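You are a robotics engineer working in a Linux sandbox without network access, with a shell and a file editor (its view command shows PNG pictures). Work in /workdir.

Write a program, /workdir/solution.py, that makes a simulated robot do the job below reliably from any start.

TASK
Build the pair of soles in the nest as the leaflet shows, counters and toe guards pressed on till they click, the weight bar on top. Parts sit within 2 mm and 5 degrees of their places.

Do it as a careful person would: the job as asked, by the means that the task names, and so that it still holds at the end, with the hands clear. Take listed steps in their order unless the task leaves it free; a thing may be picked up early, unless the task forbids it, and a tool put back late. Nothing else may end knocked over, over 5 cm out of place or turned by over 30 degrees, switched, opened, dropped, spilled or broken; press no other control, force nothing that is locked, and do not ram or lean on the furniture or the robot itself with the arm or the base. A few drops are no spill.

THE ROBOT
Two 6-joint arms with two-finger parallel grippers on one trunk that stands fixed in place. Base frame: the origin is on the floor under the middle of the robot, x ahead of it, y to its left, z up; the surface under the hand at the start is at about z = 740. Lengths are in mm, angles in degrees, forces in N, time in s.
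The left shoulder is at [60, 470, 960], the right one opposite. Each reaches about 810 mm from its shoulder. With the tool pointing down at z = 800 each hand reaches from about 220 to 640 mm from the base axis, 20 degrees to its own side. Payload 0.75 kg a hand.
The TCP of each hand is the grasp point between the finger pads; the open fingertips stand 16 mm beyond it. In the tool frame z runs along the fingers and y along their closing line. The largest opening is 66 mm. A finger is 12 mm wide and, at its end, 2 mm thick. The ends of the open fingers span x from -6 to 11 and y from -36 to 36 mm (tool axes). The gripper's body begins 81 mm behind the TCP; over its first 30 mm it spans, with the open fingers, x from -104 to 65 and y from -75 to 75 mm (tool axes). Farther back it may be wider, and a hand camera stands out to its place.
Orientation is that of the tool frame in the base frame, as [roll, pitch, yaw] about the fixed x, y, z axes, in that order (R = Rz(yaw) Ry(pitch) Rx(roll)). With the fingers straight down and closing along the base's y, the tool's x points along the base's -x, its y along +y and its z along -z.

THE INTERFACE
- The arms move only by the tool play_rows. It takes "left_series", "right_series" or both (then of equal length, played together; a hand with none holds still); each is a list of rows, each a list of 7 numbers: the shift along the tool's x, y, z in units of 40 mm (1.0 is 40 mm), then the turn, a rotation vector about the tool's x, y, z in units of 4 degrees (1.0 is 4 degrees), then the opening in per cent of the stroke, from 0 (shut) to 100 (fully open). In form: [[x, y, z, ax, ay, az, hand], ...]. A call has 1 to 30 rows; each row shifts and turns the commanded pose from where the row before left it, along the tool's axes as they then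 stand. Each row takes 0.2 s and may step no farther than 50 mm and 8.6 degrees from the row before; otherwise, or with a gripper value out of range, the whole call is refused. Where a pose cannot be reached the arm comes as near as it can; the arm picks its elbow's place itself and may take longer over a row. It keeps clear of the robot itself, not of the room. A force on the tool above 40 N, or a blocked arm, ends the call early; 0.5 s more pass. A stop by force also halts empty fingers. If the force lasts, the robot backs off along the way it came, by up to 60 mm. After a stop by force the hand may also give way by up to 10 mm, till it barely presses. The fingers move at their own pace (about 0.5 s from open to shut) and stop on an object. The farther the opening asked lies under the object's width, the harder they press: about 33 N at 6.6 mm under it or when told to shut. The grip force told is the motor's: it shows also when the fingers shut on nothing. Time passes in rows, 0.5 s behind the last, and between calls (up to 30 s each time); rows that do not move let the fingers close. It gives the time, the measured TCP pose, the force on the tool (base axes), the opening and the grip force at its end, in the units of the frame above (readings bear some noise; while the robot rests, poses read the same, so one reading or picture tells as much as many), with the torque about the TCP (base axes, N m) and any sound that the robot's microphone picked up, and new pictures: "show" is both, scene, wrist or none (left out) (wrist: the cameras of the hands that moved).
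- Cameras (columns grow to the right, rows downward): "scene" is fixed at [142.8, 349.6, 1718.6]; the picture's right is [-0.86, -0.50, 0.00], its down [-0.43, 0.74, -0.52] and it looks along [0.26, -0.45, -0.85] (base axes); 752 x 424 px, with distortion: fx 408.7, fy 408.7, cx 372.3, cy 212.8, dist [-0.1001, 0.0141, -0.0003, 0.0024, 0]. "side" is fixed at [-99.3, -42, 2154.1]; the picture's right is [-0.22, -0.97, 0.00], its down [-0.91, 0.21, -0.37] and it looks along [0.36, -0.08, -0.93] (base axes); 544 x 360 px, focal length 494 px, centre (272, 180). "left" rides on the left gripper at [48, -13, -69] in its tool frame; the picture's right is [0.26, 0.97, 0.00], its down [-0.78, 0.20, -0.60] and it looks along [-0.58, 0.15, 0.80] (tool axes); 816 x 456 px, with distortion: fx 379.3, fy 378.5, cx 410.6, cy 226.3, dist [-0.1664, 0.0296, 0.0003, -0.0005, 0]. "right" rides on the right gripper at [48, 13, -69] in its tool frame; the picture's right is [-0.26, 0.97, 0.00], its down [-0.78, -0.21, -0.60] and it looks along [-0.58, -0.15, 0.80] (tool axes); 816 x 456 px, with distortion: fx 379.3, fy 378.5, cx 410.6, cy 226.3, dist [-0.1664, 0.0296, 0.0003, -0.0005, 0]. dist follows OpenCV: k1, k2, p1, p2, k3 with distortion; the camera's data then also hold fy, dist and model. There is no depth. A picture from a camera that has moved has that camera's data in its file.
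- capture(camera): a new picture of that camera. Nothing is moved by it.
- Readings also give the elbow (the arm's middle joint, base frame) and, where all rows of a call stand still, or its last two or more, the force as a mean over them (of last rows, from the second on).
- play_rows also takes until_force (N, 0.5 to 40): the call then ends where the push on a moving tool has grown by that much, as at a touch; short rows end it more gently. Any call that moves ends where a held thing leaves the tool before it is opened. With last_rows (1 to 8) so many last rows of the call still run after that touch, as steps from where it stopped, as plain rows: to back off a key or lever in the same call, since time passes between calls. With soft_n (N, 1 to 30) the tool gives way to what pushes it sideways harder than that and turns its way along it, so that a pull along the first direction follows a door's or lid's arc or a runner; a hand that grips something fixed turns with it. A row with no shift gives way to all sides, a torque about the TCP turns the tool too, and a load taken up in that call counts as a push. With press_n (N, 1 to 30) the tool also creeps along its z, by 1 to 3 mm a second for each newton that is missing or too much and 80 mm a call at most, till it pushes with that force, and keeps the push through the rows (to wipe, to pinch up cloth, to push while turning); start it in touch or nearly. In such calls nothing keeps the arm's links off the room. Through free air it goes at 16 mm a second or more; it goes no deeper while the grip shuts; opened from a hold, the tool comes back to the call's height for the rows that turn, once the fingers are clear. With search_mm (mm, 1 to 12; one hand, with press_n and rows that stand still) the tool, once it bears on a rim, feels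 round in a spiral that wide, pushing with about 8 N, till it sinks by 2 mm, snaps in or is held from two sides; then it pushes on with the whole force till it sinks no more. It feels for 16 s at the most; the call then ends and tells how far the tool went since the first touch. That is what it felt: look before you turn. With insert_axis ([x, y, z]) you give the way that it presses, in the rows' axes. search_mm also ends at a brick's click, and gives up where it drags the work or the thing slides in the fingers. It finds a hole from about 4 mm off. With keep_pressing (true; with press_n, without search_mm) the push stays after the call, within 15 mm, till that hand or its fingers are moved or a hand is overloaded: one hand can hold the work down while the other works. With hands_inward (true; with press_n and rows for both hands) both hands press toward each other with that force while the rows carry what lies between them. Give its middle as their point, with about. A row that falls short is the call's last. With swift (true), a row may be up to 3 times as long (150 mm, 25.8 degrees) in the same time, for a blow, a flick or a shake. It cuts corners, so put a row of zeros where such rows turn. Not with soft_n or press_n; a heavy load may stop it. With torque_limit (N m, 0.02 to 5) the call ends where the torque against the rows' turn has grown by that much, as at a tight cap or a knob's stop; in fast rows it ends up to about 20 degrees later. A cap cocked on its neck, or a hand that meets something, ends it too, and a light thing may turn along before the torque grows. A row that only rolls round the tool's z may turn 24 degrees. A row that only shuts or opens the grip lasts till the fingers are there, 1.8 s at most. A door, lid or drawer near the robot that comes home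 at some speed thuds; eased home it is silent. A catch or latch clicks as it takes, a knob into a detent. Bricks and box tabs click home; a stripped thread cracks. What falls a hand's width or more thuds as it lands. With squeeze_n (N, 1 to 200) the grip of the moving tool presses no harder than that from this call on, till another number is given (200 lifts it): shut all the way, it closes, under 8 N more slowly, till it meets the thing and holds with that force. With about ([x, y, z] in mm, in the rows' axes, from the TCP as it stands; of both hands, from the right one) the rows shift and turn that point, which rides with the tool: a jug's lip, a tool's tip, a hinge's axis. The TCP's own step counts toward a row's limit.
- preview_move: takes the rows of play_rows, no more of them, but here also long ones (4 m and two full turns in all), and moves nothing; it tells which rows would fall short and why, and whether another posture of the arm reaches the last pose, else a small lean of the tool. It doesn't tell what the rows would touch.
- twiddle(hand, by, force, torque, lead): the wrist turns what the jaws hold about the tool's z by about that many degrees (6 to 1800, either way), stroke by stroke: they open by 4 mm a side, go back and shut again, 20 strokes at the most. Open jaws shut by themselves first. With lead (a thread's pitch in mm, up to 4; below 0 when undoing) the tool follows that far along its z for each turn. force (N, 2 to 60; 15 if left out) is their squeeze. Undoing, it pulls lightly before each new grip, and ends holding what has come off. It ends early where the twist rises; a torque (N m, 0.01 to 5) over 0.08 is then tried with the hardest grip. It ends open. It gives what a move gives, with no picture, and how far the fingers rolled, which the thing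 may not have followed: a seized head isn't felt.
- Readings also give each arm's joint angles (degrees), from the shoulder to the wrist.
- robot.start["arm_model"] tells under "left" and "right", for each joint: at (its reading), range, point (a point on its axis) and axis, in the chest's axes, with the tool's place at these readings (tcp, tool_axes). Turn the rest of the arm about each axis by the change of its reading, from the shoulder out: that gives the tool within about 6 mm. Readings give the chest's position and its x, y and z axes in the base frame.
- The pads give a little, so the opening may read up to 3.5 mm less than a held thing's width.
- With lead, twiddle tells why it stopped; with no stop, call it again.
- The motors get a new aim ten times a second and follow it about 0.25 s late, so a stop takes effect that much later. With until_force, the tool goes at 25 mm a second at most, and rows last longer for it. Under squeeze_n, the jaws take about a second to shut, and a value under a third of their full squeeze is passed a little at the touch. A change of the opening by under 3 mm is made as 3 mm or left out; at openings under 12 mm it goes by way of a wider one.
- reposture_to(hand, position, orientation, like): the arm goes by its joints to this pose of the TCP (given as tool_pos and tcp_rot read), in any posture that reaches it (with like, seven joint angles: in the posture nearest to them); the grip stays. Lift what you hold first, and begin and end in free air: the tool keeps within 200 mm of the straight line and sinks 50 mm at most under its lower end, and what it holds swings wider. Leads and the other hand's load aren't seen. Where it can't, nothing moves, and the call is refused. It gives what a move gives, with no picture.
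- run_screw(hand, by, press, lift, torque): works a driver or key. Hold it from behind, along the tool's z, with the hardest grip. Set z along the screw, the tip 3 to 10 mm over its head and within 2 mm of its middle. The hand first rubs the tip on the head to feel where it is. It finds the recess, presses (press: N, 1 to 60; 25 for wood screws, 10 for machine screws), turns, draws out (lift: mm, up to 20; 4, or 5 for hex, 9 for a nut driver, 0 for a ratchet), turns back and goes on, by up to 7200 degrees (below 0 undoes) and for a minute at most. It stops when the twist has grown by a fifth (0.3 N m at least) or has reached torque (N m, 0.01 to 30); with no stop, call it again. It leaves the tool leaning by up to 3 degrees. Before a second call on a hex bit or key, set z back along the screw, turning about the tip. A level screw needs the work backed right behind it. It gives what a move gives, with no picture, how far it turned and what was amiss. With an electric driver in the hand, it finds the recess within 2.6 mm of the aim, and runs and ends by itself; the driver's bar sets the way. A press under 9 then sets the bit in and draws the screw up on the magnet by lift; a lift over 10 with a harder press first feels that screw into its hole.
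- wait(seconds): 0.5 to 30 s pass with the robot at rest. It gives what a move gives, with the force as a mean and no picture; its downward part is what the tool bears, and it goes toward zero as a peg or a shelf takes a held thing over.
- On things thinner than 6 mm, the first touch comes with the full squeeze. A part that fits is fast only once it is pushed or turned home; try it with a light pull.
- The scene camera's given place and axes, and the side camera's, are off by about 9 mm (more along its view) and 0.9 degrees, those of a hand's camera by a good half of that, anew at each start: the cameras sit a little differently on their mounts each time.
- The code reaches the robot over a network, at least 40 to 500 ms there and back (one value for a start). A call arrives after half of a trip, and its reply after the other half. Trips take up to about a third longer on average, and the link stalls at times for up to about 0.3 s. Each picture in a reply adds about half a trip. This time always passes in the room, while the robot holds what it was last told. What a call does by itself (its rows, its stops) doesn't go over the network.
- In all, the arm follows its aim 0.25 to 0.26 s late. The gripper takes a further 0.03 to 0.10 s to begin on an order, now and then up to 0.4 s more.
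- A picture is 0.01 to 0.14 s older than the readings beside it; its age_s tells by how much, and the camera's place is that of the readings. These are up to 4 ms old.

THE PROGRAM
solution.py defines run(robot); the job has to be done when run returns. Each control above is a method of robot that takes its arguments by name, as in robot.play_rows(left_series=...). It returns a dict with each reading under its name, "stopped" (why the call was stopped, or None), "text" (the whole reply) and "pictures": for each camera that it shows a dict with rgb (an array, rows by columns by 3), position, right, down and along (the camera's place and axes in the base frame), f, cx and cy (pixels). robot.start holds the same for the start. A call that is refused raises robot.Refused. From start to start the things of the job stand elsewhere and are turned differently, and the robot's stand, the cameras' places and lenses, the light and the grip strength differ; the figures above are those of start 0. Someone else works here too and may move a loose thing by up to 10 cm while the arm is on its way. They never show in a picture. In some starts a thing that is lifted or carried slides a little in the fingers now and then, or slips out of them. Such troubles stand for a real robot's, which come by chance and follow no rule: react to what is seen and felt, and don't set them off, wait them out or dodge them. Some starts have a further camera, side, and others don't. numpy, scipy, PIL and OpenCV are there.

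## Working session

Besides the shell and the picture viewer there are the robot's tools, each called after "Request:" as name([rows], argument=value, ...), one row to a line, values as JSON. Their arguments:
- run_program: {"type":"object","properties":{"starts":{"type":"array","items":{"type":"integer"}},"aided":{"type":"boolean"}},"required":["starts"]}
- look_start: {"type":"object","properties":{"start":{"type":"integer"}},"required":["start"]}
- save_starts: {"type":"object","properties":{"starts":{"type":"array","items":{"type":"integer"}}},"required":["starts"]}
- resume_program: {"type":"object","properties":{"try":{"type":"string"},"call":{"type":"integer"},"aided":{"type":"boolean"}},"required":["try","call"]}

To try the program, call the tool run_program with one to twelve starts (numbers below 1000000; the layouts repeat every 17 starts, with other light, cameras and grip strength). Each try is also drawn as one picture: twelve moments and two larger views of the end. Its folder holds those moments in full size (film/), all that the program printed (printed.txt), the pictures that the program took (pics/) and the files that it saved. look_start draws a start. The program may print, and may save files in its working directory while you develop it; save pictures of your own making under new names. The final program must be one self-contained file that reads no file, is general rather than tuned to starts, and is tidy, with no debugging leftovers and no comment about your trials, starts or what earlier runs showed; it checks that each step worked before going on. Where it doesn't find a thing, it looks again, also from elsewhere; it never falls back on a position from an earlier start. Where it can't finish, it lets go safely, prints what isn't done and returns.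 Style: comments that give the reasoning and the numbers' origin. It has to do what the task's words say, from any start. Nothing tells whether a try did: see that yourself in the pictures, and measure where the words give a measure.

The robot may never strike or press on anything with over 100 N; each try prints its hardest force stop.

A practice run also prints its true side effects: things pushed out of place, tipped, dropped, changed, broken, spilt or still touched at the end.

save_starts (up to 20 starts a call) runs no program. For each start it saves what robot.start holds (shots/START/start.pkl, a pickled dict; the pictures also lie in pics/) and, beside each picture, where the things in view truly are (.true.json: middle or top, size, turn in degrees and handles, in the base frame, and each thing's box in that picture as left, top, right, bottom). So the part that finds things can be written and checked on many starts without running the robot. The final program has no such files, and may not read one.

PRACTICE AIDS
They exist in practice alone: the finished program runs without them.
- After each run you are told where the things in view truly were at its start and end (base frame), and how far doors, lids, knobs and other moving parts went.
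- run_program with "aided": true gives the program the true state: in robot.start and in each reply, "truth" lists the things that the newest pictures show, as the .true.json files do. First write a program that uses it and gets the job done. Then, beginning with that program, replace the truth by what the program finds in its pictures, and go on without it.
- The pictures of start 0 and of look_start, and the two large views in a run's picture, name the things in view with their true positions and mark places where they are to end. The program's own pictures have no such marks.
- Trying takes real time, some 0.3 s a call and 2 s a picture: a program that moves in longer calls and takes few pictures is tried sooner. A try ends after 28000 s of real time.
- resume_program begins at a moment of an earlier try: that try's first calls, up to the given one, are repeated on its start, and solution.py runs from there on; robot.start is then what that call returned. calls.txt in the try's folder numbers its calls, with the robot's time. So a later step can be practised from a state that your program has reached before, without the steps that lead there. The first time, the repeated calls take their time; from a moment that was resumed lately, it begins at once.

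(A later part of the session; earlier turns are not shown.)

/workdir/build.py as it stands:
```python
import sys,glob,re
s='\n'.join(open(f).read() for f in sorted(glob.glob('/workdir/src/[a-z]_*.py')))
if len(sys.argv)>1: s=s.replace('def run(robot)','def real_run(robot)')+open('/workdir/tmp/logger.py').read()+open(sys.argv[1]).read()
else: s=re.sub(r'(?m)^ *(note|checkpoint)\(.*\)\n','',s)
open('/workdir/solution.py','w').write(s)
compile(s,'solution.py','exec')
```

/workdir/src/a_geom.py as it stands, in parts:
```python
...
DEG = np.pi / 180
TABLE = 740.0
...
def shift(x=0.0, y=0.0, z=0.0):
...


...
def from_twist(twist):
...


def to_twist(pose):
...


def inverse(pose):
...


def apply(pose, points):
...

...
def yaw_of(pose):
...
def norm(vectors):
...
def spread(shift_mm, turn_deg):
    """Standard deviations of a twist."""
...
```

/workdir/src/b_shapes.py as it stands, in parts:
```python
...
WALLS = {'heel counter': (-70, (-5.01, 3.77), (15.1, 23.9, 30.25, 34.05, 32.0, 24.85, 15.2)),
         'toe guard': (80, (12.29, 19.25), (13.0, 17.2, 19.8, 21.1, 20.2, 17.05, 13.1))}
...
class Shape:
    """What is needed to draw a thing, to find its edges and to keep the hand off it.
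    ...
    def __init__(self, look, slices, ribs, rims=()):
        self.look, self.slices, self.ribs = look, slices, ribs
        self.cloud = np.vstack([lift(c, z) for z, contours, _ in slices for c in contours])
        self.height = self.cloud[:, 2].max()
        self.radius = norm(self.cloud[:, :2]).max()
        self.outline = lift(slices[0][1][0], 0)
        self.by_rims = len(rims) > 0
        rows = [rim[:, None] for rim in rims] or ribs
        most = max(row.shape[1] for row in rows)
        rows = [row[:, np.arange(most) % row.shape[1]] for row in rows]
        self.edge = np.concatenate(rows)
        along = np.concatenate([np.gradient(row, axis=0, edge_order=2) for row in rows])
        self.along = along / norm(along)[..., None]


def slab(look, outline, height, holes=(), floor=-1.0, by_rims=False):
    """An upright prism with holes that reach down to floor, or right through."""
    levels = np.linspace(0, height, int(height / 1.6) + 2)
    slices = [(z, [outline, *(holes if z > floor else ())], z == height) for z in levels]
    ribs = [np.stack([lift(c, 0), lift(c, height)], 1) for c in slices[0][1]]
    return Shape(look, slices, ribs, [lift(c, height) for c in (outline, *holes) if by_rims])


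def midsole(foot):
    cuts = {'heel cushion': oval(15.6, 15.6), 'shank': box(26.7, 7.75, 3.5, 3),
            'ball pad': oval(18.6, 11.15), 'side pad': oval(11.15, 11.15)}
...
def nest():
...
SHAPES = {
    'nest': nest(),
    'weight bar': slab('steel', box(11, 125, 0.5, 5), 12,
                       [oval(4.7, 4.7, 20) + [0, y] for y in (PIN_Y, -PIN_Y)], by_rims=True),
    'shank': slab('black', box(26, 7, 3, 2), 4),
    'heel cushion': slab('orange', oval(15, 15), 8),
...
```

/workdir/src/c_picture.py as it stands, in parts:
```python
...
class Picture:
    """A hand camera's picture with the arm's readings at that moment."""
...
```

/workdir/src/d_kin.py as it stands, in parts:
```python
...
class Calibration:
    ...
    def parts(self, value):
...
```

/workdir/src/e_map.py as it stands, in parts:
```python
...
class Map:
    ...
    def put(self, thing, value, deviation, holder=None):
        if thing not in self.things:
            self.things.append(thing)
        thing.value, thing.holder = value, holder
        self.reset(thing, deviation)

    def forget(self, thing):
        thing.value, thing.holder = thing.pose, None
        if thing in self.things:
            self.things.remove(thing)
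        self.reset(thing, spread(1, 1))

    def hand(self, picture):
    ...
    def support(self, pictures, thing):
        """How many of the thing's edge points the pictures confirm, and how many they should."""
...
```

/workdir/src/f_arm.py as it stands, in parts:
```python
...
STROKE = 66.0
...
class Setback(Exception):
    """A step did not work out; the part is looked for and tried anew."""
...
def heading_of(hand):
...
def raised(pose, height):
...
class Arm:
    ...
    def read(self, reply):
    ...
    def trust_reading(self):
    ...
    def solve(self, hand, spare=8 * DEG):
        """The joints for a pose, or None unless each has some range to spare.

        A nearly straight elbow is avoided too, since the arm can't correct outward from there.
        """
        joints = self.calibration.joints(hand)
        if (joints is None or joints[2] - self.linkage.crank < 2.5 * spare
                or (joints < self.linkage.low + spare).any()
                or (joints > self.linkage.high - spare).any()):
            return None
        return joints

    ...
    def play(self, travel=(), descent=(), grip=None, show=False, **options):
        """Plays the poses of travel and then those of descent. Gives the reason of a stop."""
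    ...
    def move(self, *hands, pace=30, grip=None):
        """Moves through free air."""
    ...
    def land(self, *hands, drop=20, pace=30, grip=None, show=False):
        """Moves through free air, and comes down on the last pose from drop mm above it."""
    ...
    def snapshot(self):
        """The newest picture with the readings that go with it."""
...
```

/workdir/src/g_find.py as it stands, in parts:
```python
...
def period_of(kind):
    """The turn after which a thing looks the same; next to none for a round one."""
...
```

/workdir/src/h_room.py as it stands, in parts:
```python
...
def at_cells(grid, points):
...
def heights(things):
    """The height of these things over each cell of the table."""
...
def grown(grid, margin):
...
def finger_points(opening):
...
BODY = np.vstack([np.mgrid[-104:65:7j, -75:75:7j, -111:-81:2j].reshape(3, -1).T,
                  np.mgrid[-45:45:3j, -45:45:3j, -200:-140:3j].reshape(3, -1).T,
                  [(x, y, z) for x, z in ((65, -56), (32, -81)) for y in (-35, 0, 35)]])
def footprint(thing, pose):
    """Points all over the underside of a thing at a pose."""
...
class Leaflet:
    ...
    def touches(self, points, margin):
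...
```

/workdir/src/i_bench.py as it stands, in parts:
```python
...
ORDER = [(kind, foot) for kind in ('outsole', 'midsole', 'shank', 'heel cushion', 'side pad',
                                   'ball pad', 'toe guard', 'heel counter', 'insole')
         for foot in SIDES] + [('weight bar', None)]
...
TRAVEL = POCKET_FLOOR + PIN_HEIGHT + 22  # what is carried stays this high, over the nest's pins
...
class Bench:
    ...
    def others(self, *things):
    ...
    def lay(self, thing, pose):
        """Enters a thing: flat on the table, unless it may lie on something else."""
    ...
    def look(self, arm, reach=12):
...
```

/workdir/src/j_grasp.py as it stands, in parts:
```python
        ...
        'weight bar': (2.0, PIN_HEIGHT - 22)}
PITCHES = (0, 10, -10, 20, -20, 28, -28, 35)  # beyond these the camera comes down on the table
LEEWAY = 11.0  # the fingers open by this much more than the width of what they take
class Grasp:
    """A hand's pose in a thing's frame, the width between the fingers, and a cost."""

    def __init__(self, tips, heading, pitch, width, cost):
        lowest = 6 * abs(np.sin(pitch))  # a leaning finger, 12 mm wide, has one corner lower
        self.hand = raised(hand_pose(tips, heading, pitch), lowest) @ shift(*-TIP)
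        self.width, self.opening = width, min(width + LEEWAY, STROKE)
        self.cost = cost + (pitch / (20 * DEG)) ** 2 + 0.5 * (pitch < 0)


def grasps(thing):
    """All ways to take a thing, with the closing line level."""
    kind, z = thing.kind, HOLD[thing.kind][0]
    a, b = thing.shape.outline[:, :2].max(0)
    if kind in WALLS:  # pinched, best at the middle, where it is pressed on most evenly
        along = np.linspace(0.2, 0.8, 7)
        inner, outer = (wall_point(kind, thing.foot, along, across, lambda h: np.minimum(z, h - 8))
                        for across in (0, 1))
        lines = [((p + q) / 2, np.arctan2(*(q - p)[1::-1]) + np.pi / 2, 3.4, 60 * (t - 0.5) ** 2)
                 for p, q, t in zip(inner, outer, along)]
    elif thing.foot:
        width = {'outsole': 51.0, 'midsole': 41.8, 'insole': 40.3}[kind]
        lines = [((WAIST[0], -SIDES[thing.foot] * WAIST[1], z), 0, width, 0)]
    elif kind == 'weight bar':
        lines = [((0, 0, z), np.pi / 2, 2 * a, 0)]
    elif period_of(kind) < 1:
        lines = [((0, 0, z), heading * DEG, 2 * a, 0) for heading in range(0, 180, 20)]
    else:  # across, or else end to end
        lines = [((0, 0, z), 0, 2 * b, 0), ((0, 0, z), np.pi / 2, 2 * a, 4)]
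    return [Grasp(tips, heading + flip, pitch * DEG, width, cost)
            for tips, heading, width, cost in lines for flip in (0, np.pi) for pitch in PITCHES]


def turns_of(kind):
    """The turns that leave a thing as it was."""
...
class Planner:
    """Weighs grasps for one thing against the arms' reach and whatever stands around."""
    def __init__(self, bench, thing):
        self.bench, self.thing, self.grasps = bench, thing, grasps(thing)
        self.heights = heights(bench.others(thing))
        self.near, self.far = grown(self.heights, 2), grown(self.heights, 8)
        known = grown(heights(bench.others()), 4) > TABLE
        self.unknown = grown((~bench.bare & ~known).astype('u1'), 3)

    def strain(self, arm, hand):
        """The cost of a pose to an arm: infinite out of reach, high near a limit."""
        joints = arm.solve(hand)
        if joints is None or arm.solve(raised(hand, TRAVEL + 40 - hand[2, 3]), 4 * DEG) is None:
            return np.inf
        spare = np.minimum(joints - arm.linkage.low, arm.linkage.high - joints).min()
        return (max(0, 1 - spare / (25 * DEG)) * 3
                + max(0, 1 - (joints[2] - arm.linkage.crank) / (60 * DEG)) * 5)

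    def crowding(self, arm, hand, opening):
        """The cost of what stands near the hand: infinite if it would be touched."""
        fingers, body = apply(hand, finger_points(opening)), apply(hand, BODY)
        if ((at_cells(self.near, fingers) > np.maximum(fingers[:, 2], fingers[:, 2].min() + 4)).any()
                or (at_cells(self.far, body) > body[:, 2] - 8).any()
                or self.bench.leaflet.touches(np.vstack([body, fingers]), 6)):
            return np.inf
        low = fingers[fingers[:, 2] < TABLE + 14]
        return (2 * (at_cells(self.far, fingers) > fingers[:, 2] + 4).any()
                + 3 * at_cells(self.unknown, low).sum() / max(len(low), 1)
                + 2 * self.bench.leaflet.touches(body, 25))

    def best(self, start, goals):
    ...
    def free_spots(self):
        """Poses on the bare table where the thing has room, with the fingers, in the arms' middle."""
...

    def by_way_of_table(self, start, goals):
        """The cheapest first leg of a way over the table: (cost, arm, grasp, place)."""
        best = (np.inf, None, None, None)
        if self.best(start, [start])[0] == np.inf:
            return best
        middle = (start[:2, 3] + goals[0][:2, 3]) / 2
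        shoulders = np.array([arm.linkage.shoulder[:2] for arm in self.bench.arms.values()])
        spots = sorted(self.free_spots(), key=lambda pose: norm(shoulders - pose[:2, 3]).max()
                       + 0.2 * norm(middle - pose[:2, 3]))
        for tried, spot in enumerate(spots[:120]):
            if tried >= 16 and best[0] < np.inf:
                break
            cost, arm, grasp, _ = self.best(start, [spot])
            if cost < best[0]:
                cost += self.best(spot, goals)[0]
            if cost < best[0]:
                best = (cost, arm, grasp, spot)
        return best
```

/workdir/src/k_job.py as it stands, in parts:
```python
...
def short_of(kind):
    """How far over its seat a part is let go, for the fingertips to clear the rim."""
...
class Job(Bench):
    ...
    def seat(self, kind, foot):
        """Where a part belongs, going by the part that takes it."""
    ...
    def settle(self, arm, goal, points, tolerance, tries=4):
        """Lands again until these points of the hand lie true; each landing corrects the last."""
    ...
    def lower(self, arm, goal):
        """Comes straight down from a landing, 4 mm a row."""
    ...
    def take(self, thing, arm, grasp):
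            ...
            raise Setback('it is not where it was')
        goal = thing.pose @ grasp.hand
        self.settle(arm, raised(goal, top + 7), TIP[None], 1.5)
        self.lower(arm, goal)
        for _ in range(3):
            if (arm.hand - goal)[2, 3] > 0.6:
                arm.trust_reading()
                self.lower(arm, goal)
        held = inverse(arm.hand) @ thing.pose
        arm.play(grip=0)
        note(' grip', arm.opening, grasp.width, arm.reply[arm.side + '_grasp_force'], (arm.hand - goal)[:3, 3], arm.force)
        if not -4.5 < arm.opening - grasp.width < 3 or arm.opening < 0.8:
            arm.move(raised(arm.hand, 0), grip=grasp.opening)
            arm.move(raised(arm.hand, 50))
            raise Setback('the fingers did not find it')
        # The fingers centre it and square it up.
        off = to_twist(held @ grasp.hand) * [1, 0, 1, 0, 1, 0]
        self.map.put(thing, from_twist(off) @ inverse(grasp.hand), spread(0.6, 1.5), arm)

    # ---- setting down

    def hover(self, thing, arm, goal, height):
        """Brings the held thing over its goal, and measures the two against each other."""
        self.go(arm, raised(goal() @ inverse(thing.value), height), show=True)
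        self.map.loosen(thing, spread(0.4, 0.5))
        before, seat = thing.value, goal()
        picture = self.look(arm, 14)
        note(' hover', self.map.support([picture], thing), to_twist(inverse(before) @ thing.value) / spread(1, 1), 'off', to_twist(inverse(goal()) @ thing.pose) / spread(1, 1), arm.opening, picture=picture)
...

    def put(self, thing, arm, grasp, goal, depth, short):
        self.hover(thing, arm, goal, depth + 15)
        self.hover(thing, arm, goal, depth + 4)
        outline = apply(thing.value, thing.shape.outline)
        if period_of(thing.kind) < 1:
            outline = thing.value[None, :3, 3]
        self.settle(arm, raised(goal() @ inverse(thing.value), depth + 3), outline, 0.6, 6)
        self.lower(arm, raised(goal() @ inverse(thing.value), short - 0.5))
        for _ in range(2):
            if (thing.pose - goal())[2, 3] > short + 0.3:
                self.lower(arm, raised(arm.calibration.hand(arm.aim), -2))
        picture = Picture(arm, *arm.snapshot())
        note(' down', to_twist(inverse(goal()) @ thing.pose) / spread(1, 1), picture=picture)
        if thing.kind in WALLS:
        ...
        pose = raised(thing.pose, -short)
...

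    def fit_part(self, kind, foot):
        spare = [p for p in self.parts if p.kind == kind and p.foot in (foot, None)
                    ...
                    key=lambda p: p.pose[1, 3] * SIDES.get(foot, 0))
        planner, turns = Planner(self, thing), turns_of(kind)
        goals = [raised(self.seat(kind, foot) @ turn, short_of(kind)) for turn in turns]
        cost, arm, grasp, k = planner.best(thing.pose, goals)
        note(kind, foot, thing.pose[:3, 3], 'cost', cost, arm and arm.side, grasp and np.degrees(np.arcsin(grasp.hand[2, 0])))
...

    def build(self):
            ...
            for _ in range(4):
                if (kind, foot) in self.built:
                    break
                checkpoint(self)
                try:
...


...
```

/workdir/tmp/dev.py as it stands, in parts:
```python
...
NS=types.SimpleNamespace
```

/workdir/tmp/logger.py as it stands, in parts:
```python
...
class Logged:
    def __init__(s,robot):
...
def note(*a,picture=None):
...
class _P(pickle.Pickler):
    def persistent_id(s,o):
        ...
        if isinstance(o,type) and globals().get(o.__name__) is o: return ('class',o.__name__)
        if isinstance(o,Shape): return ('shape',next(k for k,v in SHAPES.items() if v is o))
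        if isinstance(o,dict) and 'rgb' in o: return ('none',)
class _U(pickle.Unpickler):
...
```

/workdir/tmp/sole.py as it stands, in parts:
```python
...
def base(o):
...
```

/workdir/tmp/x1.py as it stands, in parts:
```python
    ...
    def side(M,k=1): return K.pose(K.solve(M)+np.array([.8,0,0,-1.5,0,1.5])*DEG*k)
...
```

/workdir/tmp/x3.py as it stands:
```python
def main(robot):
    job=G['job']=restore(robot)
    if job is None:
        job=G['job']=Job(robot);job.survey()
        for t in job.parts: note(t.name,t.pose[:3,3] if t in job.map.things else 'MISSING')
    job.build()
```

View /workdir/tmp/a.png

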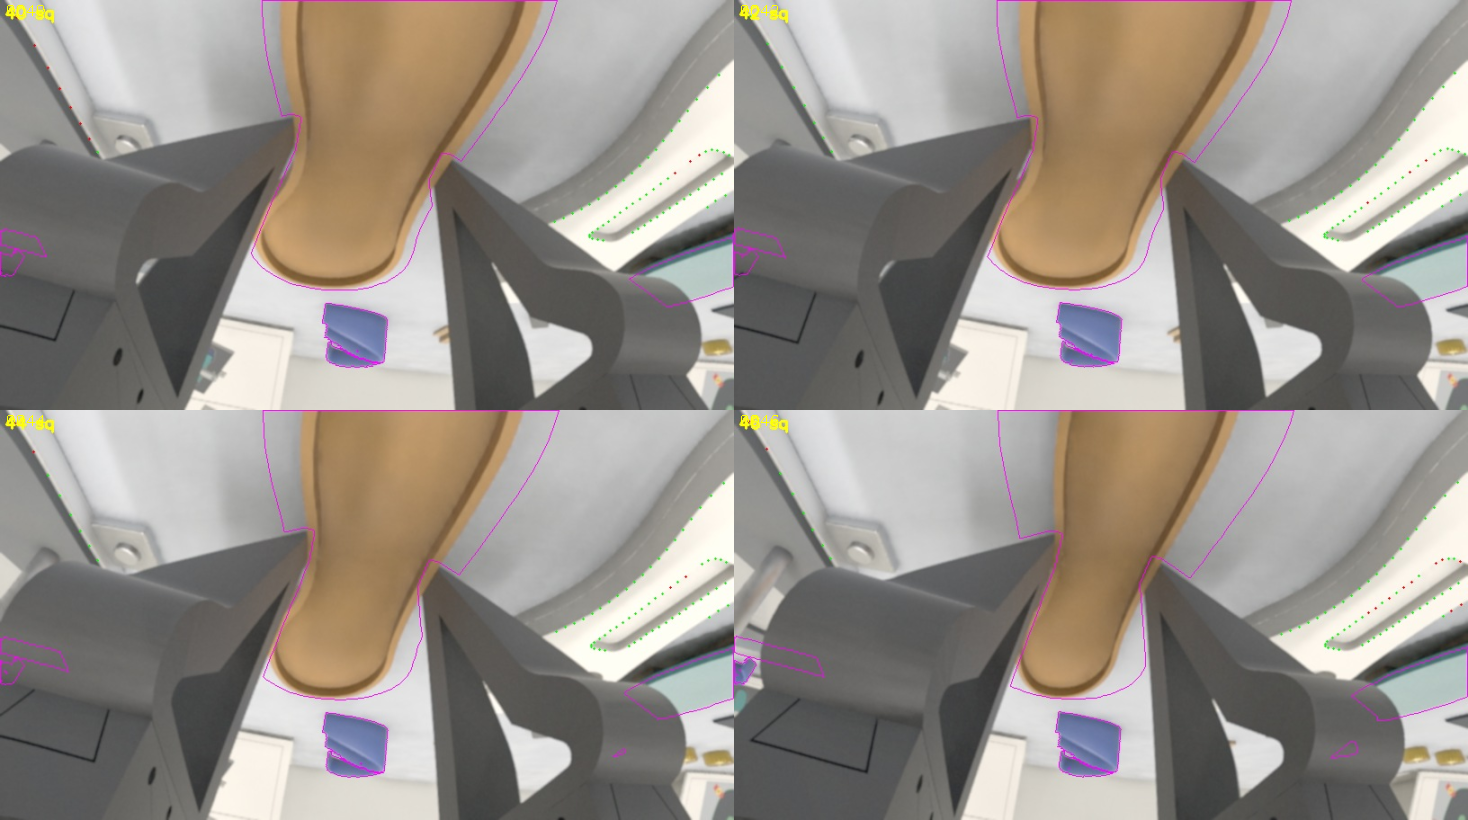

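```bash
cd /workdir; python - <<'E'
s=open('src/b_shapes.py').read()
s=s.replace('''        self.look, self.slices, self.ribs = look, slices, ribs
''','''        self.look, self.slices, self.ribs, self.rims = look, slices, ribs, rims
''').replace('''        self.along = along / norm(along)[..., None]

''','''        self.along = along / norm(along)[..., None]

    def squashed(self, hand, share):
        """The shape of a soft part that a hand presses to this share of its width."""
        def press(points):
            across = hand[:points.shape[-1], 1]
            return points - ((points - hand[:len(across), 3]) @ across)[..., None] * across * (1 - share)

        return Shape(self.look, [(z, [press(c) for c in contours], top)
                                 for z, contours, top in self.slices],
                     [press(rib) for rib in self.ribs], [press(rim) for rim in self.rims])

''')
open('src/b_shapes.py','w').write(s)
s=open('src/e_map.py').read()
s=s.replace('''        thing.value, thing.holder = value, holder
        self.reset''','''        thing.value, thing.holder, thing.shape = value, holder, SHAPES[thing.name]
        self.reset''').replace('''        thing.value, thing.holder = thing.pose, None
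''','''        thing.value, thing.holder, thing.shape = thing.pose, None, SHAPES[thing.name]
''')
open('src/e_map.py','w').write(s)
s=open('src/j_grasp.py').read()
s=s.replace('''    def __init__(self, tips, heading, pitch, width, cost):''','''    def __init__(self, tips, heading, pitch, width, cost, leeway=LEEWAY):''').replace("min(width + LEEWAY, STROKE)","min(width + leeway, STROKE)")
s=s.replace('''        lines = [((0, 0, z), 0, 2 * b, 0), ((0, 0, z), np.pi / 2, 2 * a, 4)]
    return [Grasp(tips, heading + flip, pitch * DEG, width, cost)
            for tips, heading, width, cost in lines for flip in (0, np.pi) for pitch in PITCHES]''','''        lines = [((0, 0, z), 0, 2 * b, 0), ((0, 0, z), np.pi / 2, 2 * a, 4)]
    if kind == 'shank':  # it may lie in a tight place
        lines += [((x, 0, z), 0, 2 * b, 2 + abs(x) / 8 + (LEEWAY - leeway) / 2, leeway)
                  for x in (-18, -9, 0, 9, 18) for leeway in (LEEWAY, 6)]
    return [Grasp(tips, heading + flip, pitch * DEG, *rest)
            for tips, heading, *rest in lines for flip in (0, np.pi) for pitch in PITCHES]''')
s=s.replace('''        if ((at_cells(self.near, fingers) > np.maximum(fingers[:, 2], fingers[:, 2].min() + 4)).any()
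                or (at_cells(self.far, body) > body[:, 2] - 8).any()''','''        level = np.maximum(fingers[:, 2], fingers[:, 2].min() + 2)
        if ((at_cells(self.heights, fingers) > level).any()
                or (at_cells(self.far, body) > body[:, 2] - 8).any()''').replace('''        return (2 * (at_cells(self.far, fingers) > fingers[:, 2] + 4).any()
''','''        return (5 * (at_cells(self.near, fingers) > level).any()
                + 1.5 * (at_cells(self.far, fingers) > level + 2).any()
''')
s=s.replace('''    def by_way_of_table(self, start, goals):
        """The cheapest first leg of a way over the table: (cost, arm, grasp, place)."""
        best = (np.inf, None, None, None)
        if self.best(start, [start])[0] == np.inf:
            return best
        middle = (start[:2, 3] + goals[0][:2, 3]) / 2
        shoulders = np.array([arm.linkage.shoulder[:2] for arm in self.bench.arms.values()])
        spots = sorted(self.free_spots(), key=lambda pose: norm(shoulders - pose[:2, 3]).max()
                       + 0.2 * norm(middle - pose[:2, 3]))
        for tried, spot in enumerate(spots[:120]):
            if tried >= 16 and best[0] < np.inf:
                break
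            cost, arm, grasp, _ = self.best(start, [spot])
            if cost < best[0]:
                cost += self.best(spot, goals)[0]
''','''    def by_way_of_table(self, start, goals=()):
        """The cheapest way to a spot from which the goals are in reach: (cost, arm, grasp, spot)."""
        best = (np.inf, None, None, None)
        if self.best(start, [start])[0] == np.inf:
            return best
        shoulders = np.array([arm.linkage.shoulder[:2] for arm in self.bench.arms.values()])
        if not goals:
            shoulders = shoulders[None, norm(shoulders - start[:2, 3]).argmin()]
        spots = sorted(self.free_spots(), key=lambda pose: max(
            norm(shoulders - pose[:2, 3]).max(), 400) + 0.2 * norm(start[:2, 3] - pose[:2, 3]))
        for tried, spot in enumerate(spots[:120]):
            if tried >= 16 and best[0] < np.inf:
                break
            cost, arm, grasp, _ = self.best(start, [spot])
            if cost < best[0] and goals:
                cost += self.best(spot, goals)[0]
''')
open('src/j_grasp.py','w').write(s)

s=open('src/k_job.py').read()
a=s.index("        held = inverse(arm.hand) @ thing.pose");b=s.index("    # ---- setting down")
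s=s[:a]+'''        held = inverse(arm.hand) @ thing.pose
        arm.play(grip=0, squeeze_n=200 if thing.kind in (*WALLS, 'weight bar', 'shank') else 15)
        note(' grip', arm.opening, grasp.width, arm.reply[arm.side + '_grasp_force'], (arm.hand - goal)[:3, 3], arm.force)
        if not 0.4 * grasp.width < arm.opening < grasp.width + 3:
            arm.play(grip=grasp.opening)
            arm.move(raised(arm.hand, 50))
            raise Setback('the fingers did not find it')
        # The fingers centre it and square it up.
        off = to_twist(held @ grasp.hand) * [1, 0, 1, 0, 1, 0]
        self.map.put(thing, from_twist(off) @ inverse(grasp.hand), spread(0.6, 1.5), arm)
        arm.move(raised(arm.hand, 25))
        note(' lifted', arm.opening, arm.force)
        if arm.opening < grasp.width - 2 and thing.kind not in WALLS:
            thing.shape = thing.shape.squashed(grasp.hand, (arm.opening + 0.3) / grasp.width)

'''+s[b:]
a=s.index("    def put(self");b=s.index("    def fit_part")
s=s[:a]+'''    def put(self, thing, arm, grasp, goal, depth, short, method=0):
        self.hover(thing, arm, goal, depth + 15)
        self.hover(thing, arm, goal, depth + 4)
        outline = apply(thing.value, thing.shape.outline)
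        if period_of(thing.kind) < 1:
            outline = thing.value[None, :3, 3]
        target = goal() @ inverse(thing.value)

        def off():
            return to_twist(inverse(goal()) @ thing.pose) / spread(1, 1)

        self.settle(arm, raised(target, depth + 3), outline, 1.2, 3)
        self.lower(arm, raised(target, min(short - 0.5, depth - 3)))
        inside = max(short + 0.5, depth - 2.5)
        if off()[2] > inside:
            self.lower(arm, raised(arm.calibration.hand(arm.aim), -2))
        note(' first', off())
        if depth and off()[2] > inside and method:
            stop = arm.play(descent=[arm.calibration.hand(arm.aim)] * 3, press_n=5, search_mm=3, insert_axis=list(-arm.hand[2, :3]))
            note(' search', off(), arm.force, stop, [l for l in arm.reply['text'].split('\\n') if not l.startswith(('left_', 'right_', 'chest'))])
        elif depth:
            for k in range(14):
                if off()[2] <= inside:
                    break
                error = (target - arm.hand)[:2, 3]
                aim = arm.calibration.hand(arm.aim)
                aim = shift(*error * min(2.5, 2 / norm(error))) @ aim @ from_twist(np.r_[0, 0, 0, -arm.hand[2, :3] * 0.6 * off()[5] * DEG])
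                arm.play(descent=[aim])
                note('  slide', off(), (aim - target)[:3, 3], arm.force)
        picture = Picture(arm, *arm.snapshot())
        note(' down', off(), arm.opening, picture=picture)
        if thing.kind in WALLS:
            arm.play(descent=[arm.calibration.hand(arm.aim)] * 20, press_n=25, insert_axis=list(-arm.hand[2, :3]))
            note(' press', off(), arm.force, [l for l in arm.reply['text'].split('\\n') if not l.startswith(('left_', 'right_', 'chest'))], picture=Picture(arm, *arm.snapshot()))
        pose = raised(thing.pose, -short)
        arm.play(grip=grasp.opening - 3)
        self.map.put(thing, pose, spread((1, 1, 1.5), (2, 2, 1.5)))
        arm.trust_reading()
        arm.move(raised(arm.hand, 25))
        arm.land(raised(arm.hand, 20), grip=min(STROKE, grasp.opening + 20), show=True)
        picture = self.look(arm)
        note(' after', self.map.support([picture], thing), off(), thing.pose[:3, 3], picture=picture)

    def set_aside(self, thing):
        """Moves a thing that is in the way onto the bare table."""
        _, arm, grasp, spot = Planner(self, thing).by_way_of_table(thing.pose)
        note('aside', thing.name, thing.pose[:3, 3], _, spot is not None and spot[:3, 3])
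        if arm is None:
            raise Setback(f'the {thing.name} is in the way')
        self.take(thing, arm, grasp)
        self.put(thing, arm, grasp, lambda: spot, 0, 0)
        self.lay(thing, thing.pose)

    def lying_on(self, base):
        """The loose parts that lie on a thing."""
        top = heights([base])
        return [part for part in self.others(base, self.nest, *self.built.values())
                if part.pose[2, 3] > base.pose[2, 3] + 1.5 - 3 * (base is self.nest)
                and (at_cells(top, footprint(part, part.pose)) > TABLE).any()]

'''+s[b:]
s=s.replace('''        planner, turns = Planner(self, thing), turns_of(kind)
''','''        for other in self.lying_on(self.nest) + self.lying_on(thing):
            if other is not thing:
                return self.set_aside(other)
        planner, turns = Planner(self, thing), turns_of(kind)
''').replace('''                 short_of(kind))
        self.built''','''                 short_of(kind), foot == 'left')
        self.built''')
open('src/k_job.py','w').write(s)
s=open('tmp/logger.py').read()
s=s.replace("if isinstance(o,Shape): return ('shape',next(k for k,v in SHAPES.items() if v is o))","if isinstance(o,Shape): return next((('shape',k) for k,v in SHAPES.items() if v is o),None)")
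open('tmp/logger.py','w').write(s)
E
cat > tmp/ck.py <<'E'
exec(open('/workdir/tmp/dev.py').read());_ov=overlay;exec(open('/workdir/tmp/logger.py').read())
def load(f): return _U(open(f,'rb')).load()
E
cat > tmp/t.py <<'E'
exec(open('/workdir/tmp/ck.py').read())
for f in ('runs/010_start7/ck/0034_128.2.pkl',sorted(glob.glob('runs/010_start5/ck/*'))[0]):
  B=load(f);t0=time.time()
  for (kind,foot),t in zip(ORDER,B.parts):
    if t not in B.map.things: print('missing',t.name);continue
    for o in B.lying_on(B.nest)+B.lying_on(t):
        c,a,g,spot=Planner(B,o).by_way_of_table(o.pose);print('aside',o.name,c,a and (a.side,g.opening,g.hand[:3,3],spot[:3,3]));o.value=spot
    P=Planner(B,t);goals=[B.seat(kind,foot)@T for T in turns_of(kind)]
    c,a,g,k=P.best(t.pose,[raised(x,short_of(kind)) for x in goals]);txt='%s:%.0f'%(kind[:6],c)
    if a: txt+='%s%+.0f'%(a.side[0],np.degrees(np.arcsin(g.hand[2,0])))
    if c>9:
        c2,a,g,spot=P.by_way_of_table(t.pose,[raised(x,short_of(kind)) for x in goals]);txt+='/via %.0f'%c2
        if a is None: txt+=str(t.pose[:3,3].round())
    print(txt,'%.0fs'%(time.time()-t0),end='; ');old=t.pose;t.value=goals[k or 0];B.built[kind,foot]=t
    B.bare|=grown((heights([NS(shape=t.shape,pose=old)])>TABLE).astype('u1'),15)>0
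E
python tmp/t.py
```

```text
outsol:2l-20 0s; aside shank 4.957912891705215 ('right', np.float64(25.0), array([ 9.32, -0.  , 18.43]), array([ 300., -340.,  740.]))
outsol:0r+0 1s; midsol:2l-20 1s; midsol:0r+0 1s; shank:2l-20 1s; shank:0r+0 1s; heel c:0l-10 2s; heel c:1r-10 2s; side p:2r-28 2s; side p:12l-35/via 2 4s; ball p:inf/via inf[586.  74. 740.] 4s; ball p:0r-10 4s; toe gu:inf/via inf[715. 226. 740.] 4s; toe gu:6r-28 4s; heel c:4l-10 4s; heel c:1r+0 4s; insole:2l-20 4s; insole:1r+0 4s; weight:5r-28 4s; outsol:5l-20 0s; outsol:1r+10 0s; midsol:5l-20 0s; midsol:0r+0 0s; shank:6l-20 0s; shank:0r+0 0s; heel c:1l-20 0s; heel c:0r+0 1s; side p:2l-20 1s; side p:0r+0 1s; ball p:inf/via 9 1s; ball p:1r-20 1s; toe gu:6r-28 1s; toe gu:2r+0 1s; heel c:5l-28 1s; heel c:1r+0 1s; insole:5l-20 1s; insole:1r+0 1s; weight:1r-10 1s; 
```

```bash
cd /workdir; cat > tmp/t.py <<'E'
exec(open('/workdir/tmp/ck.py').read())
B=load('runs/010_start7/ck/0034_128.2.pkl')
print(B.leaflet.pose[:3,3],[(t.name,t.pose[:2,3].round()) for t in B.map.things if norm(t.pose[:2,3]-[620,130])<160])
for i in (10,12):
    t=B.parts[i];P=Planner(B,t);print(t.name,t.pose[:3,3],yaw_of(t.pose)/DEG)
    for arm in B.arms.values():
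        for g in P.grasps:
            h=t.pose@g.hand;j=arm.solve(h,2*DEG)
            if j is None: continue
            f,b=apply(h,finger_points(g.opening)),apply(h,BODY)
            print(arm.side,round(heading_of(h)/DEG),round(np.degrees(np.arcsin(g.hand[2,0]))),np.degrees(j).round(),P.strain(arm,h),P.crowding(arm,h,g.opening),(b[:,2]-at_cells(P.far,b)).min(),B.leaflet.touches(b,6))
E
python tmp/t.py
```

```text
[647.49 -57.21 739.29] [('left heel counter', array([566., 202.])), ('left toe guard', array([715., 226.])), ('ball pad', array([586.,  74.]))]
ball pad [586.08  73.62 740.08] 2.6514671478837974
left 3 -28 [-44.  66.  41.  27.  56. -53.] inf 0.0 29.089447315243774 False
left 3 -35 [-46.  63.  50.  38.  48. -64.] inf 0.0 18.615086326502592 False
left -177 28 [-45.  65.  43.  28.  55. 126.] inf 0.0 30.518551588806872 False
left toe guard [714.6  226.24 739.95] -16.73247116891392
```

```bash
cd /workdir; python - <<'E'
s=open('src/j_grasp.py').read()
s=s.replace("PITCHES = (0, 10, -10, 20, -20, 28, -28, 35)","PITCHES = (0, 10, -10, 20, -20, 28, -28, 35, -35, 42)")
s=s.replace("along = np.linspace(0.2, 0.8, 7)","along = np.linspace(0.07, 0.93, 11)")
s=s.replace("3.4, 60 * (t - 0.5) ** 2)","3.4, 70 * (t - 0.5) ** 2)")
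s=s.replace('''        self.near, self.far = grown(self.heights, 2), grown(self.heights, 8)
        known = grown(heights(bench.others()), 4) > TABLE
        self.unknown = grown((~bench.bare & ~known).astype('u1'), 3)
''','''        self.near, self.far = grown(self.heights, 2), grown(self.heights, 8)
        known = grown(heights(bench.others()), 4) > TABLE
        self.unknown = grown((~bench.bare & ~known).astype('u1'), 3)
''')
s=s.replace('''                + 3 * at_cells(self.unknown, low).sum() / max(len(low), 1)
''','''                + 3 * at_cells(self.unknown, low).sum() / max(len(low), 1)
                + 3 * at_cells(self.unknown, body[body[:, 2] < TABLE + 30]).any()
''')
s=s.replace('''        joints = arm.solve(hand)
        if joints is None or arm.solve(raised(hand, TRAVEL + 40 - hand[2, 3]), 4 * DEG) is None:
            return np.inf
        spare = np.minimum(joints - arm.linkage.low, arm.linkage.high - joints).min()
        return (max(0, 1 - spare / (25 * DEG)) * 3''','''        joints = arm.solve(hand, 4 * DEG)
        if joints is None or arm.solve(raised(hand, TRAVEL + 40 - hand[2, 3]), 4 * DEG) is None:
            return np.inf
        spare = np.minimum(joints - arm.linkage.low, arm.linkage.high - joints).min()
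        return (max(0, 1 - spare / (20 * DEG)) * 4''')
open('src/j_grasp.py','w').write(s)
s=open('src/f_arm.py').read()
s=s.replace("joints[2] - self.linkage.crank < 2.5 * spare","joints[2] - self.linkage.crank < min(5 * spare, 20 * DEG)")
open('src/f_arm.py','w').write(s)
E
cat > tmp/t.py <<'E'
exec(open('/workdir/tmp/ck.py').read())
for f in sys.argv[1:]:
  B=load(f) if 'ck' in f else pickle.load(open(f,'rb'));t0=time.time();B.__class__=Job;B.built={};print('\n',f,B.nest.pose[:2,3])
  for t in B.map.things: t.shape=SHAPES[t.name]
  for (kind,foot),t in zip(ORDER,B.parts):
    if t not in B.map.things: print('missing',t.name,end='; ');continue
    for o in B.lying_on(B.nest)+B.lying_on(t):
        c,a,g,spot=Planner(B,o).by_way_of_table(o.pose);print('aside',o.name,'%.0f'%c,a and spot[:2,3],end='; ')
        if a: o.value=spot
    P=Planner(B,t);goals=[B.seat(kind,foot)@T for T in turns_of(kind)]
    c,a,g,k=P.best(t.pose,[raised(x,short_of(kind)) for x in goals]);txt='%s:%.0f'%(kind[:6],c)
    if a: txt+='%s%+.0f'%(a.side[0],np.degrees(np.arcsin(g.hand[2,0])))
    if c>9:
        c2,a,g,spot=P.by_way_of_table(t.pose,[raised(x,short_of(kind)) for x in goals]);txt+='/via %.0f'%c2
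        if a is None: txt+=str(t.pose[:3,3].round())
    print(txt,end='; ');old=t.pose;t.value=goals[k or 0];B.built[kind,foot]=t
    B.bare|=grown((heights([NS(shape=t.shape,pose=old)])>TABLE).astype('u1'),15)>0
  print('%.0fs'%(time.time()-t0))
E
python tmp/t.py tmp/B?.pkl
```

```text
 tmp/B0.pkl [ 371.57 -204.89]
aside shank 0 [ 480. -380.]; outsol:1r-20; outsol:0r-10; midsol:inf/via 1; midsol:0r+0; shank:0r+0; shank:inf/via inf[ 604. -398.  754.]; heel c:7l-42; heel c:0r+0; side p:11l-42/via 0; side p:0r+0; ball p:inf/via 0; missing ball pad; toe gu:4r-28; toe gu:3r-20; heel c:inf/via 22; heel c:12r+35/via 10; insole:inf/via 1; insole:0r+0; weight:0r-10; 8s

 tmp/B1.pkl [ 321.72 -104.81]
outsol:4l-20; outsol:0r+0; midsol:4l-20; midsol:0r+0; shank:0r+0; shank:inf/via inf[678. 182. 740.]; heel c:0r-10; heel c:5l-35; side p:1l-20; side p:0r+0; ball p:8r-35; ball p:inf/via 2; toe gu:4r-28; toe gu:0r+0; heel c:1l-10; heel c:1r-10; insole:4l-20; insole:2r+0; weight:1r-20; 2s

 tmp/B2.pkl [ 366.64 -103.48]
outsol:7l-28; outsol:0r-10; midsol:6l-28; midsol:0r+0; shank:1r-20; shank:19l-42/via 2; heel c:1l-20; heel c:0r-10; side p:6l-35; side p:0r+0; ball p:1r-10; ball p:inf/via 5; toe gu:inf/via 12; toe gu:2r+20; heel c:inf/via inf[728. 166. 740.]; heel c:0r+0; insole:6l-28; insole:1r-10; weight:2r-10; 6s

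 tmp/B3.pkl [ 318.87 -105.84]
outsol:5l-20; aside shank 0 [ 420. -360.]; outsol:1r+10; midsol:4l-20; midsol:0r+0; shank:5l-20; shank:0r+0; heel c:2l-28; heel c:0r+0; side p:0r+0; side p:13l-42/via 1; ball p:3r+28; ball p:16l-42/via 1; toe gu:6l-35; toe gu:2r+10; heel c:3l-28; heel c:0r+0; insole:5l-20; insole:0r+0; weight:0r-10; 8s

 tmp/B4.pkl [319.19  -2.78]
outsol:1l+10; aside shank 0 [ 420. -300.]; outsol:1r+0; midsol:1l+0; midsol:0r+0; shank:0l+0; shank:0r+0; heel c:1r-20; heel c:0l-10; side p:2r-28; side p:2l-28; ball p:5r+28; missing ball pad; toe gu:5l-28; toe gu:4r-35; heel c:1l+0; heel c:0r+0; insole:0l+0; insole:0r+0; weight:4r-28; 3s

 tmp/B5.pkl [ 321.22 -106.6 ]
outsol:5l-20; outsol:0r+0; midsol:5l-20; midsol:0r+0; shank:5l-20; shank:0r+0; heel c:1l-10; heel c:0r+0; side p:1l-20; side p:0r+0; ball p:15l-42/via 7; ball p:1r-10; toe gu:6r-35; toe gu:3r-10; heel c:5l-28; heel c:1r+0; insole:4l-20; insole:2r+0; weight:0r-10; 2s

 tmp/B6.pkl [326.08  -2.81]
aside shank 0 [ 440. -280.]; outsol:1l+10; outsol:0r+0; midsol:1l+0; midsol:2r+0; shank:0l+0; shank:0r+0; heel c:2l-28; heel c:0r+0; side p:2r-28; side p:3l-28; ball p:4r-28; ball p:6l-28; toe gu:2l-20; toe gu:6r-28; heel c:1l+0; heel c:2r+10; insole:0l+0; insole:1r+0; weight:5r-28; 2s

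 tmp/B7.pkl [373.06 -56.63]
outsol:1l-20; aside shank 5 [ 300. -340.]; outsol:0r+0; midsol:1l-20; midsol:0r+0; shank:1l-20; shank:0r+0; heel c:0r-10; heel c:2l-28; side p:1r-20; side p:11l+35/via 2; ball p:2r-28; ball p:inf/via 12; toe gu:18l-42/via 21; toe gu:5r-28; heel c:3l+0; heel c:1r+0; insole:1l-20; insole:2r+0; weight:5r-28; 8s

 tmp/B8.pkl [316.31 -55.27]
aside shank 2 [400. 260.]; outsol:0l+0; outsol:0r-10; midsol:0l+0; midsol:0r+0; shank:1l-10; shank:0r+0; heel c:1l-20; heel c:5r+28; side p:1r-10; side p:5l-42; ball p:2r+20; ball p:9l-35/via 3; toe gu:7l-42; toe gu:2r+0; heel c:2l+0; heel c:2r-28; insole:0l+0; insole:0r+0; weight:3r-20; 3s
```

```bash
cd /workdir; python - <<'E'
s=open('src/k_job.py').read()
s=s.replace('''                if (kind, foot) in self.built:
                    break
''','''                if (kind, foot) in self.built or kind != 'outsole' and ('midsole' if kind != 'midsole' else 'outsole', foot or 'left') not in self.built:
                    break
''')
open('src/k_job.py','w').write(s)
E
python build.py tmp/x3.py
```

```text
(no output)
```

Request:
run_program(starts=[4,6,5])

```text
start 4: the program ran to its end; ended at 836 s after 358 calls; force stops 1, the hardest at 40 N; side effects: none; picture: runs/012_start4/film.png
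truly, at the start (base frame, mm): left outsole middle [313.0, 212.0, 745.0], turned -87.0 degrees; left midsole middle [262.0, 309.0, 747.0], turned -93.0 degrees; heel cushion middle [523.0, 161.0, 744.0], turned -32.0 degrees; ball pad middle [390.0, 470.0, 744.0], turned -174.0 degrees; side pad middle [449.0, 483.0, 744.0], turned -106.0 degrees; shank middle [558.0, 457.0, 742.0], turned 179.0 degrees; left insole middle [268.0, 410.0, 752.0], turned -88.0 degrees; right outsole middle [308.0, -232.0, 745.0], turned -88.0 degrees; right midsole middle [293.0, -325.0, 747.0], turned -90.0 degrees; heel cushion middle [547.0, -144.0, 744.0], turned 165.0 degrees; ball pad middle [572.0, -330.0, 744.0], turned 64.0 degrees; side pad middle [561.0, -257.0, 744.0], turned -76.0 degrees; shank middle [305.0, -204.0, 750.0], turned -124.0 degrees; right insole middle [290.0, -426.0, 752.0], turned -92.0 degrees; weight bar middle [470.0, -5.0, 746.0], turned -90.0 degrees; left heel counter middle [486.0, 275.0, 757.0], turned 146.0 degrees
truly, at the end (base frame, mm): left outsole middle [320.0, 45.0, 753.0], turned -91.0 degrees; left midsole middle [319.0, 45.0, 759.0], turned -90.0 degrees; heel cushion middle [251.0, 46.0, 762.0], turned -56.0 degrees; ball pad middle [369.0, 28.0, 762.0], turned -89.0 degrees; left insole middle [319.0, 44.0, 768.0], turned -92.0 degrees; right outsole middle [320.0, -55.0, 753.0], turned -89.0 degrees; right midsole middle [320.0, -56.0, 759.0], turned -90.0 degrees; heel cushion middle [252.0, -57.0, 762.0], turned 166.0 degrees; ball pad middle [371.0, -40.0, 762.0], turned 91.0 degrees; side pad middle [362.0, -72.0, 762.0], turned -62.0 degrees; shank middle [296.0, -192.0, 742.0], turned -99.0 degrees; right insole middle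 [320.0, -57.0, 768.0], turned -90.0 degrees; weight bar middle [470.0, -5.0, 746.0], turned -90.0 degrees; left heel counter middle [250.0, 46.0, 775.0], turned -90.0 degrees; left toe guard middle [415.0, 41.0, 763.0], turned -97.0 degrees; right heel counter middle [250.0, -56.0, 775.0], turned -90.0 degrees

start 6: the program ran to its end; ended at 257 s after 73 calls; force stops 3, the hardest at 58 N; side effects: left outsole is still touched; picture: runs/012_start6/film.png
truly, at the start (base frame, mm): left outsole middle [287.0, 205.0, 745.0], turned -85.0 degrees; left midsole middle [272.0, 322.0, 747.0], turned -91.0 degrees; heel cushion middle [609.0, 251.0, 744.0], turned -177.0 degrees; ball pad middle [457.0, 335.0, 744.0], turned 133.0 degrees; side pad middle [676.0, 324.0, 744.0], turned -150.0 degrees; shank middle [512.0, 523.0, 742.0], turned 149.0 degrees; left insole middle [308.0, 442.0, 752.0], turned -101.0 degrees; right outsole middle [313.0, -217.0, 745.0], turned -91.0 degrees; right midsole middle [288.0, -313.0, 747.0], turned -87.0 degrees; heel cushion middle [498.0, -185.0, 744.0], turned 151.0 degrees; ball pad middle [426.0, -336.0, 744.0], turned -119.0 degrees; side pad middle [494.0, -438.0, 744.0], turned 113.0 degrees; shank middle [411.0, -46.0, 753.0], turned 126.0 degrees; right insole middle [328.0, -417.0, 752.0], turned -96.0 degrees; weight bar middle [470.0, -5.0, 746.0], turned -90.0 degrees; left heel counter middle [507.0, 203.0, 757.0], turned 140.0 degrees
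truly, at the end (base frame, mm): left outsole middle [320.0, 44.0, 753.0], turned -90.0 degrees; left midsole middle [272.0, 322.0, 747.0], turned -91.0 degrees; heel cushion middle [609.0, 251.0, 744.0], turned -177.0 degrees; ball pad middle [457.0, 335.0, 744.0], turned 133.0 degrees; side pad middle [676.0, 324.0, 744.0], turned -150.0 degrees; shank middle [512.0, 523.0, 742.0], turned 149.0 degrees; left insole middle [308.0, 442.0, 752.0], turned -101.0 degrees; right outsole middle [313.0, -217.0, 745.0], turned -91.0 degrees; right midsole middle [288.0, -313.0, 747.0], turned -87.0 degrees; heel cushion middle [498.0, -185.0, 744.0], turned 151.0 degrees; ball pad middle [426.0, -336.0, 744.0], turned -119.0 degrees; side pad middle [494.0, -438.0, 744.0], turned 113.0 degrees; shank middle [434.0, -282.0, 742.0], turned 135.0 degrees; right insole middle [328.0, -417.0, 752.0], turned -96.0 degrees; weight bar middle [470.0, -5.0, 746.0], turned -90.0 degrees; left heel counter middle [507.0, 203.0, 757.0], turned 140.0 degrees

start 5: the program ran to its end; ended at 1066 s after 376 calls; force stops 2, the hardest at 40 N; side effects: none; picture: runs/012_start5/film.png
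truly, at the start (base frame, mm): left outsole middle [326.0, 109.0, 745.0], turned -94.0 degrees; left midsole middle [308.0, 215.0, 747.0], turned -89.0 degrees; heel cushion middle [504.0, 153.0, 744.0], turned -175.0 degrees; ball pad middle [652.0, 151.0, 744.0], turned 55.0 degrees; side pad middle [554.0, 177.0, 744.0], turned -125.0 degrees; shank middle [559.0, 405.0, 742.0], turned 171.0 degrees; left insole middle [368.0, 345.0, 752.0], turned -76.0 degrees; right outsole middle [299.0, -326.0, 745.0], turned -85.0 degrees; right midsole middle [291.0, -436.0, 747.0], turned -92.0 degrees; heel cushion middle [490.0, -399.0, 744.0], turned 14.0 degrees; ball pad middle [622.0, -486.0, 744.0], turned 57.0 degrees; side pad middle [441.0, -490.0, 744.0], turned 168.0 degrees; shank middle [545.0, -498.0, 742.0], turned 178.0 degrees; right insole middle [293.0, -523.0, 752.0], turned -90.0 degrees; weight bar middle [470.0, -105.0, 746.0], turned -90.0 degrees; left heel counter middle [530.0, 81.0, 757.0], turned 1.0 degrees
truly, at the end (base frame, mm): left outsole middle [321.0, -55.0, 753.0], turned -90.0 degrees; left midsole middle [322.0, -55.0, 759.0], turned -90.0 degrees; heel cushion middle [254.0, -55.0, 762.0], turned 170.0 degrees; ball pad middle [372.0, -72.0, 762.0], turned 91.0 degrees; side pad middle [363.0, -40.0, 762.0], turned -130.0 degrees; shank middle [308.0, -51.0, 764.0], turned 90.0 degrees; left insole middle [322.0, -55.0, 768.0], turned -91.0 degrees; right outsole middle [323.0, -154.0, 755.0], turned -87.0 degrees; right midsole middle [323.0, -154.0, 761.0], turned -87.0 degrees; heel cushion middle [255.0, -158.0, 763.0], turned 9.0 degrees; ball pad middle [373.0, -136.0, 766.0], turned 92.0 degrees; side pad middle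 [365.0, -168.0, 764.0], turned 169.0 degrees; shank middle [310.0, -159.0, 766.0], turned 92.0 degrees; right insole middle [323.0, -156.0, 770.0], turned -88.0 degrees; weight bar middle [320.0, -105.0, 778.0], turned -90.0 degrees; left heel counter middle [236.0, -56.0, 775.0], turned -92.0 degrees
```

```bash
cd /workdir; ls runs | tail -3; tail -n +20 runs/012_start6/out.txt | grep -v settle | cut -c1-330 | head -150
```

```text
012_start4
012_start5
012_start6
  34   133 aside shank [418.03 -42.36 750.42] 0.28 [ 440. -280.  740.]
  36   174  view (28, 35) [-0.32 -0.09  0.03  0.36  0.01 -0.06]
  37   176  close (51, 58) [ 0.34  0.01 -0.05  0.24  0.19  0.04] [418.1 -42.4 750.4]
  40   182   lower [1.97 2.51 3.62] [0.3, 1.2, 4.3] None
  41   184   lower [1.1  0.61 0.86] [0.7, 2.5, 3.1] None
  42   185   lower [ 0.32 -0.28 -0.3 ] [0.5, 2.3, 4.1] None
  43   186  grip 12.7 14.0 33.1 [-0.54 -1.58 -1.38] [-3.8, -4.2, 3.9]
  44   187  lifted 12.7 [5.4, 7.5, -5.2]
  45   192  hover (42, 43) [ 0.97 -0.14  1.17 -1.37 -0.63 -0.28] off [ 0.92 -0.77 17.79 -1.78 -0.49 -0.1 ] 12.7
  46   194  hover (42, 43) [-0.09  0.    0.17 -0.34  0.04 -0.02] off [-4.66  1.68  2.72  0.08  0.83  0.15] 12.7
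  48   198   lower [2.67 0.9  3.59] [-6.3, -2.8, 7.8] None
  49   199   lower [2.87 1.   5.59] [-5.6, -1.8, 10.0] None
  49   199  first [ 2.93 -1.36  0.6  -0.15 -0.65  0.12]
  50   199  down [ 2.93 -1.36  0.6  -0.15 -0.65  0.12] 12.7
  53   205  after (70, 70) [ 3.09 -1.37 -0.23 -0.67  0.4   0.21] [ 443.15 -278.78  739.77]
  53   205 outsole left [291.66 206.87 740.33] cost 0.77 left 10.0
  56   217  view (83, 83) [ 0.23  0.05  0.   -0.   -0.   -0.01]
  57   220  close (80, 80) [-0.1   0.   -0.   -0.    0.    0.02] [291.79 206.93 740.33]
  58   222   lower [-0.4   1.08 -2.04] [-1.2, 2.5, 3.7] None
  59   223  grip 45.0 51.0 7.1 [-0.21  0.17 -2.04] [-0.7, 0.6, 2.0]
  60   225  lifted 37.5 [6.5, -7.5, -7.5]
  61   228  hover (25, 63) [-0.74  1.03 -0.52  2.86  3.72  1.02] off [-1.25  1.23 16.17  3.36  3.69  1.17] 35.6
  62   231  hover (29, 64) [-0.31 -0.14 -0.5   0.49  0.16 -0.08] off [ 0.11  1.16  5.69  0.32  0.23 -0.09] 35.6
  66   239   lower [0.2  0.06 1.83] [-5.8, 7.0, 9.0] None
  67   240   lower [ 0.39 -0.03  3.83] [-4.3, 6.1, 11.0] None
  67   240  first [ 0.41 -0.1   1.37 -0.17 -0.06 -0.03]
  68   251  search [ 0.32 -0.27  0.4  -0.46 -0.26  0.09] [0.8, -2.6, 6.9] None ['time_s: 251.0', "left hand out of reach, approached as far as the arm can: row 1, 3 (row 1: the arm would meet the robot's body; short by 0.0 mm and 0.0 degrees)", "left joints allow a turn about the tool's z of: [0.0, -270.0]", 'the left tool went 
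  69   251  down [ 0.32 -0.27  0.4  -0.46 -0.26  0.09] 35.6
   ## stopped stopped in row 1 (left hand): the force on the tool passed its limit at 48 N (the readings are from after the stop); the commanded pose is now the measured one
  71   254 SETBACK stopped in row 1 (left hand): the force on the tool passed its limit at 48 N (the readings are from after the stop); the commanded pose is now the measured one
  71   254 outsole left [326.81  47.56 748.32] cost 0.25 left -10.0
   ## stopped stopped in row 3 (left hand): the force on the tool passed its limit at 58 N (the readings are from after the stop); the commanded pose is now the measured one
  72   256 SETBACK stopped in row 3 (left hand): the force on the tool passed its limit at 58 N (the readings are from after the stop); the commanded pose is now the measured one
  72   256 outsole left [326.81  47.56 748.32] cost 0.25 left -10.0
   ## stopped stopped in row 3 (left hand): the force on the tool passed its limit at 46 N (the readings are from after the stop); the commanded pose is now the measured one
  73   257 SETBACK stopped in row 3 (left hand): the force on the tool passed its limit at 46 N (the readings are from after the stop); the commanded pose is now the measured one
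  73   257 aside left outsole [326.81  47.56 748.32] inf False
  73   257 SETBACK the left outsole is in the way
  73   257 aside left outsole [326.81  47.56 748.32] inf False
  73   257 SETBACK the left outsole is in the way
  73   257 aside left outsole [326.81  47.56 748.32] inf False
  73   257 SETBACK the left outsole is in the way
  73   257 aside left outsole [326.81  47.56 748.32] inf False
  73   257 SETBACK the left outsole is in the way
cpu 118.729851625 sim 257.2
```

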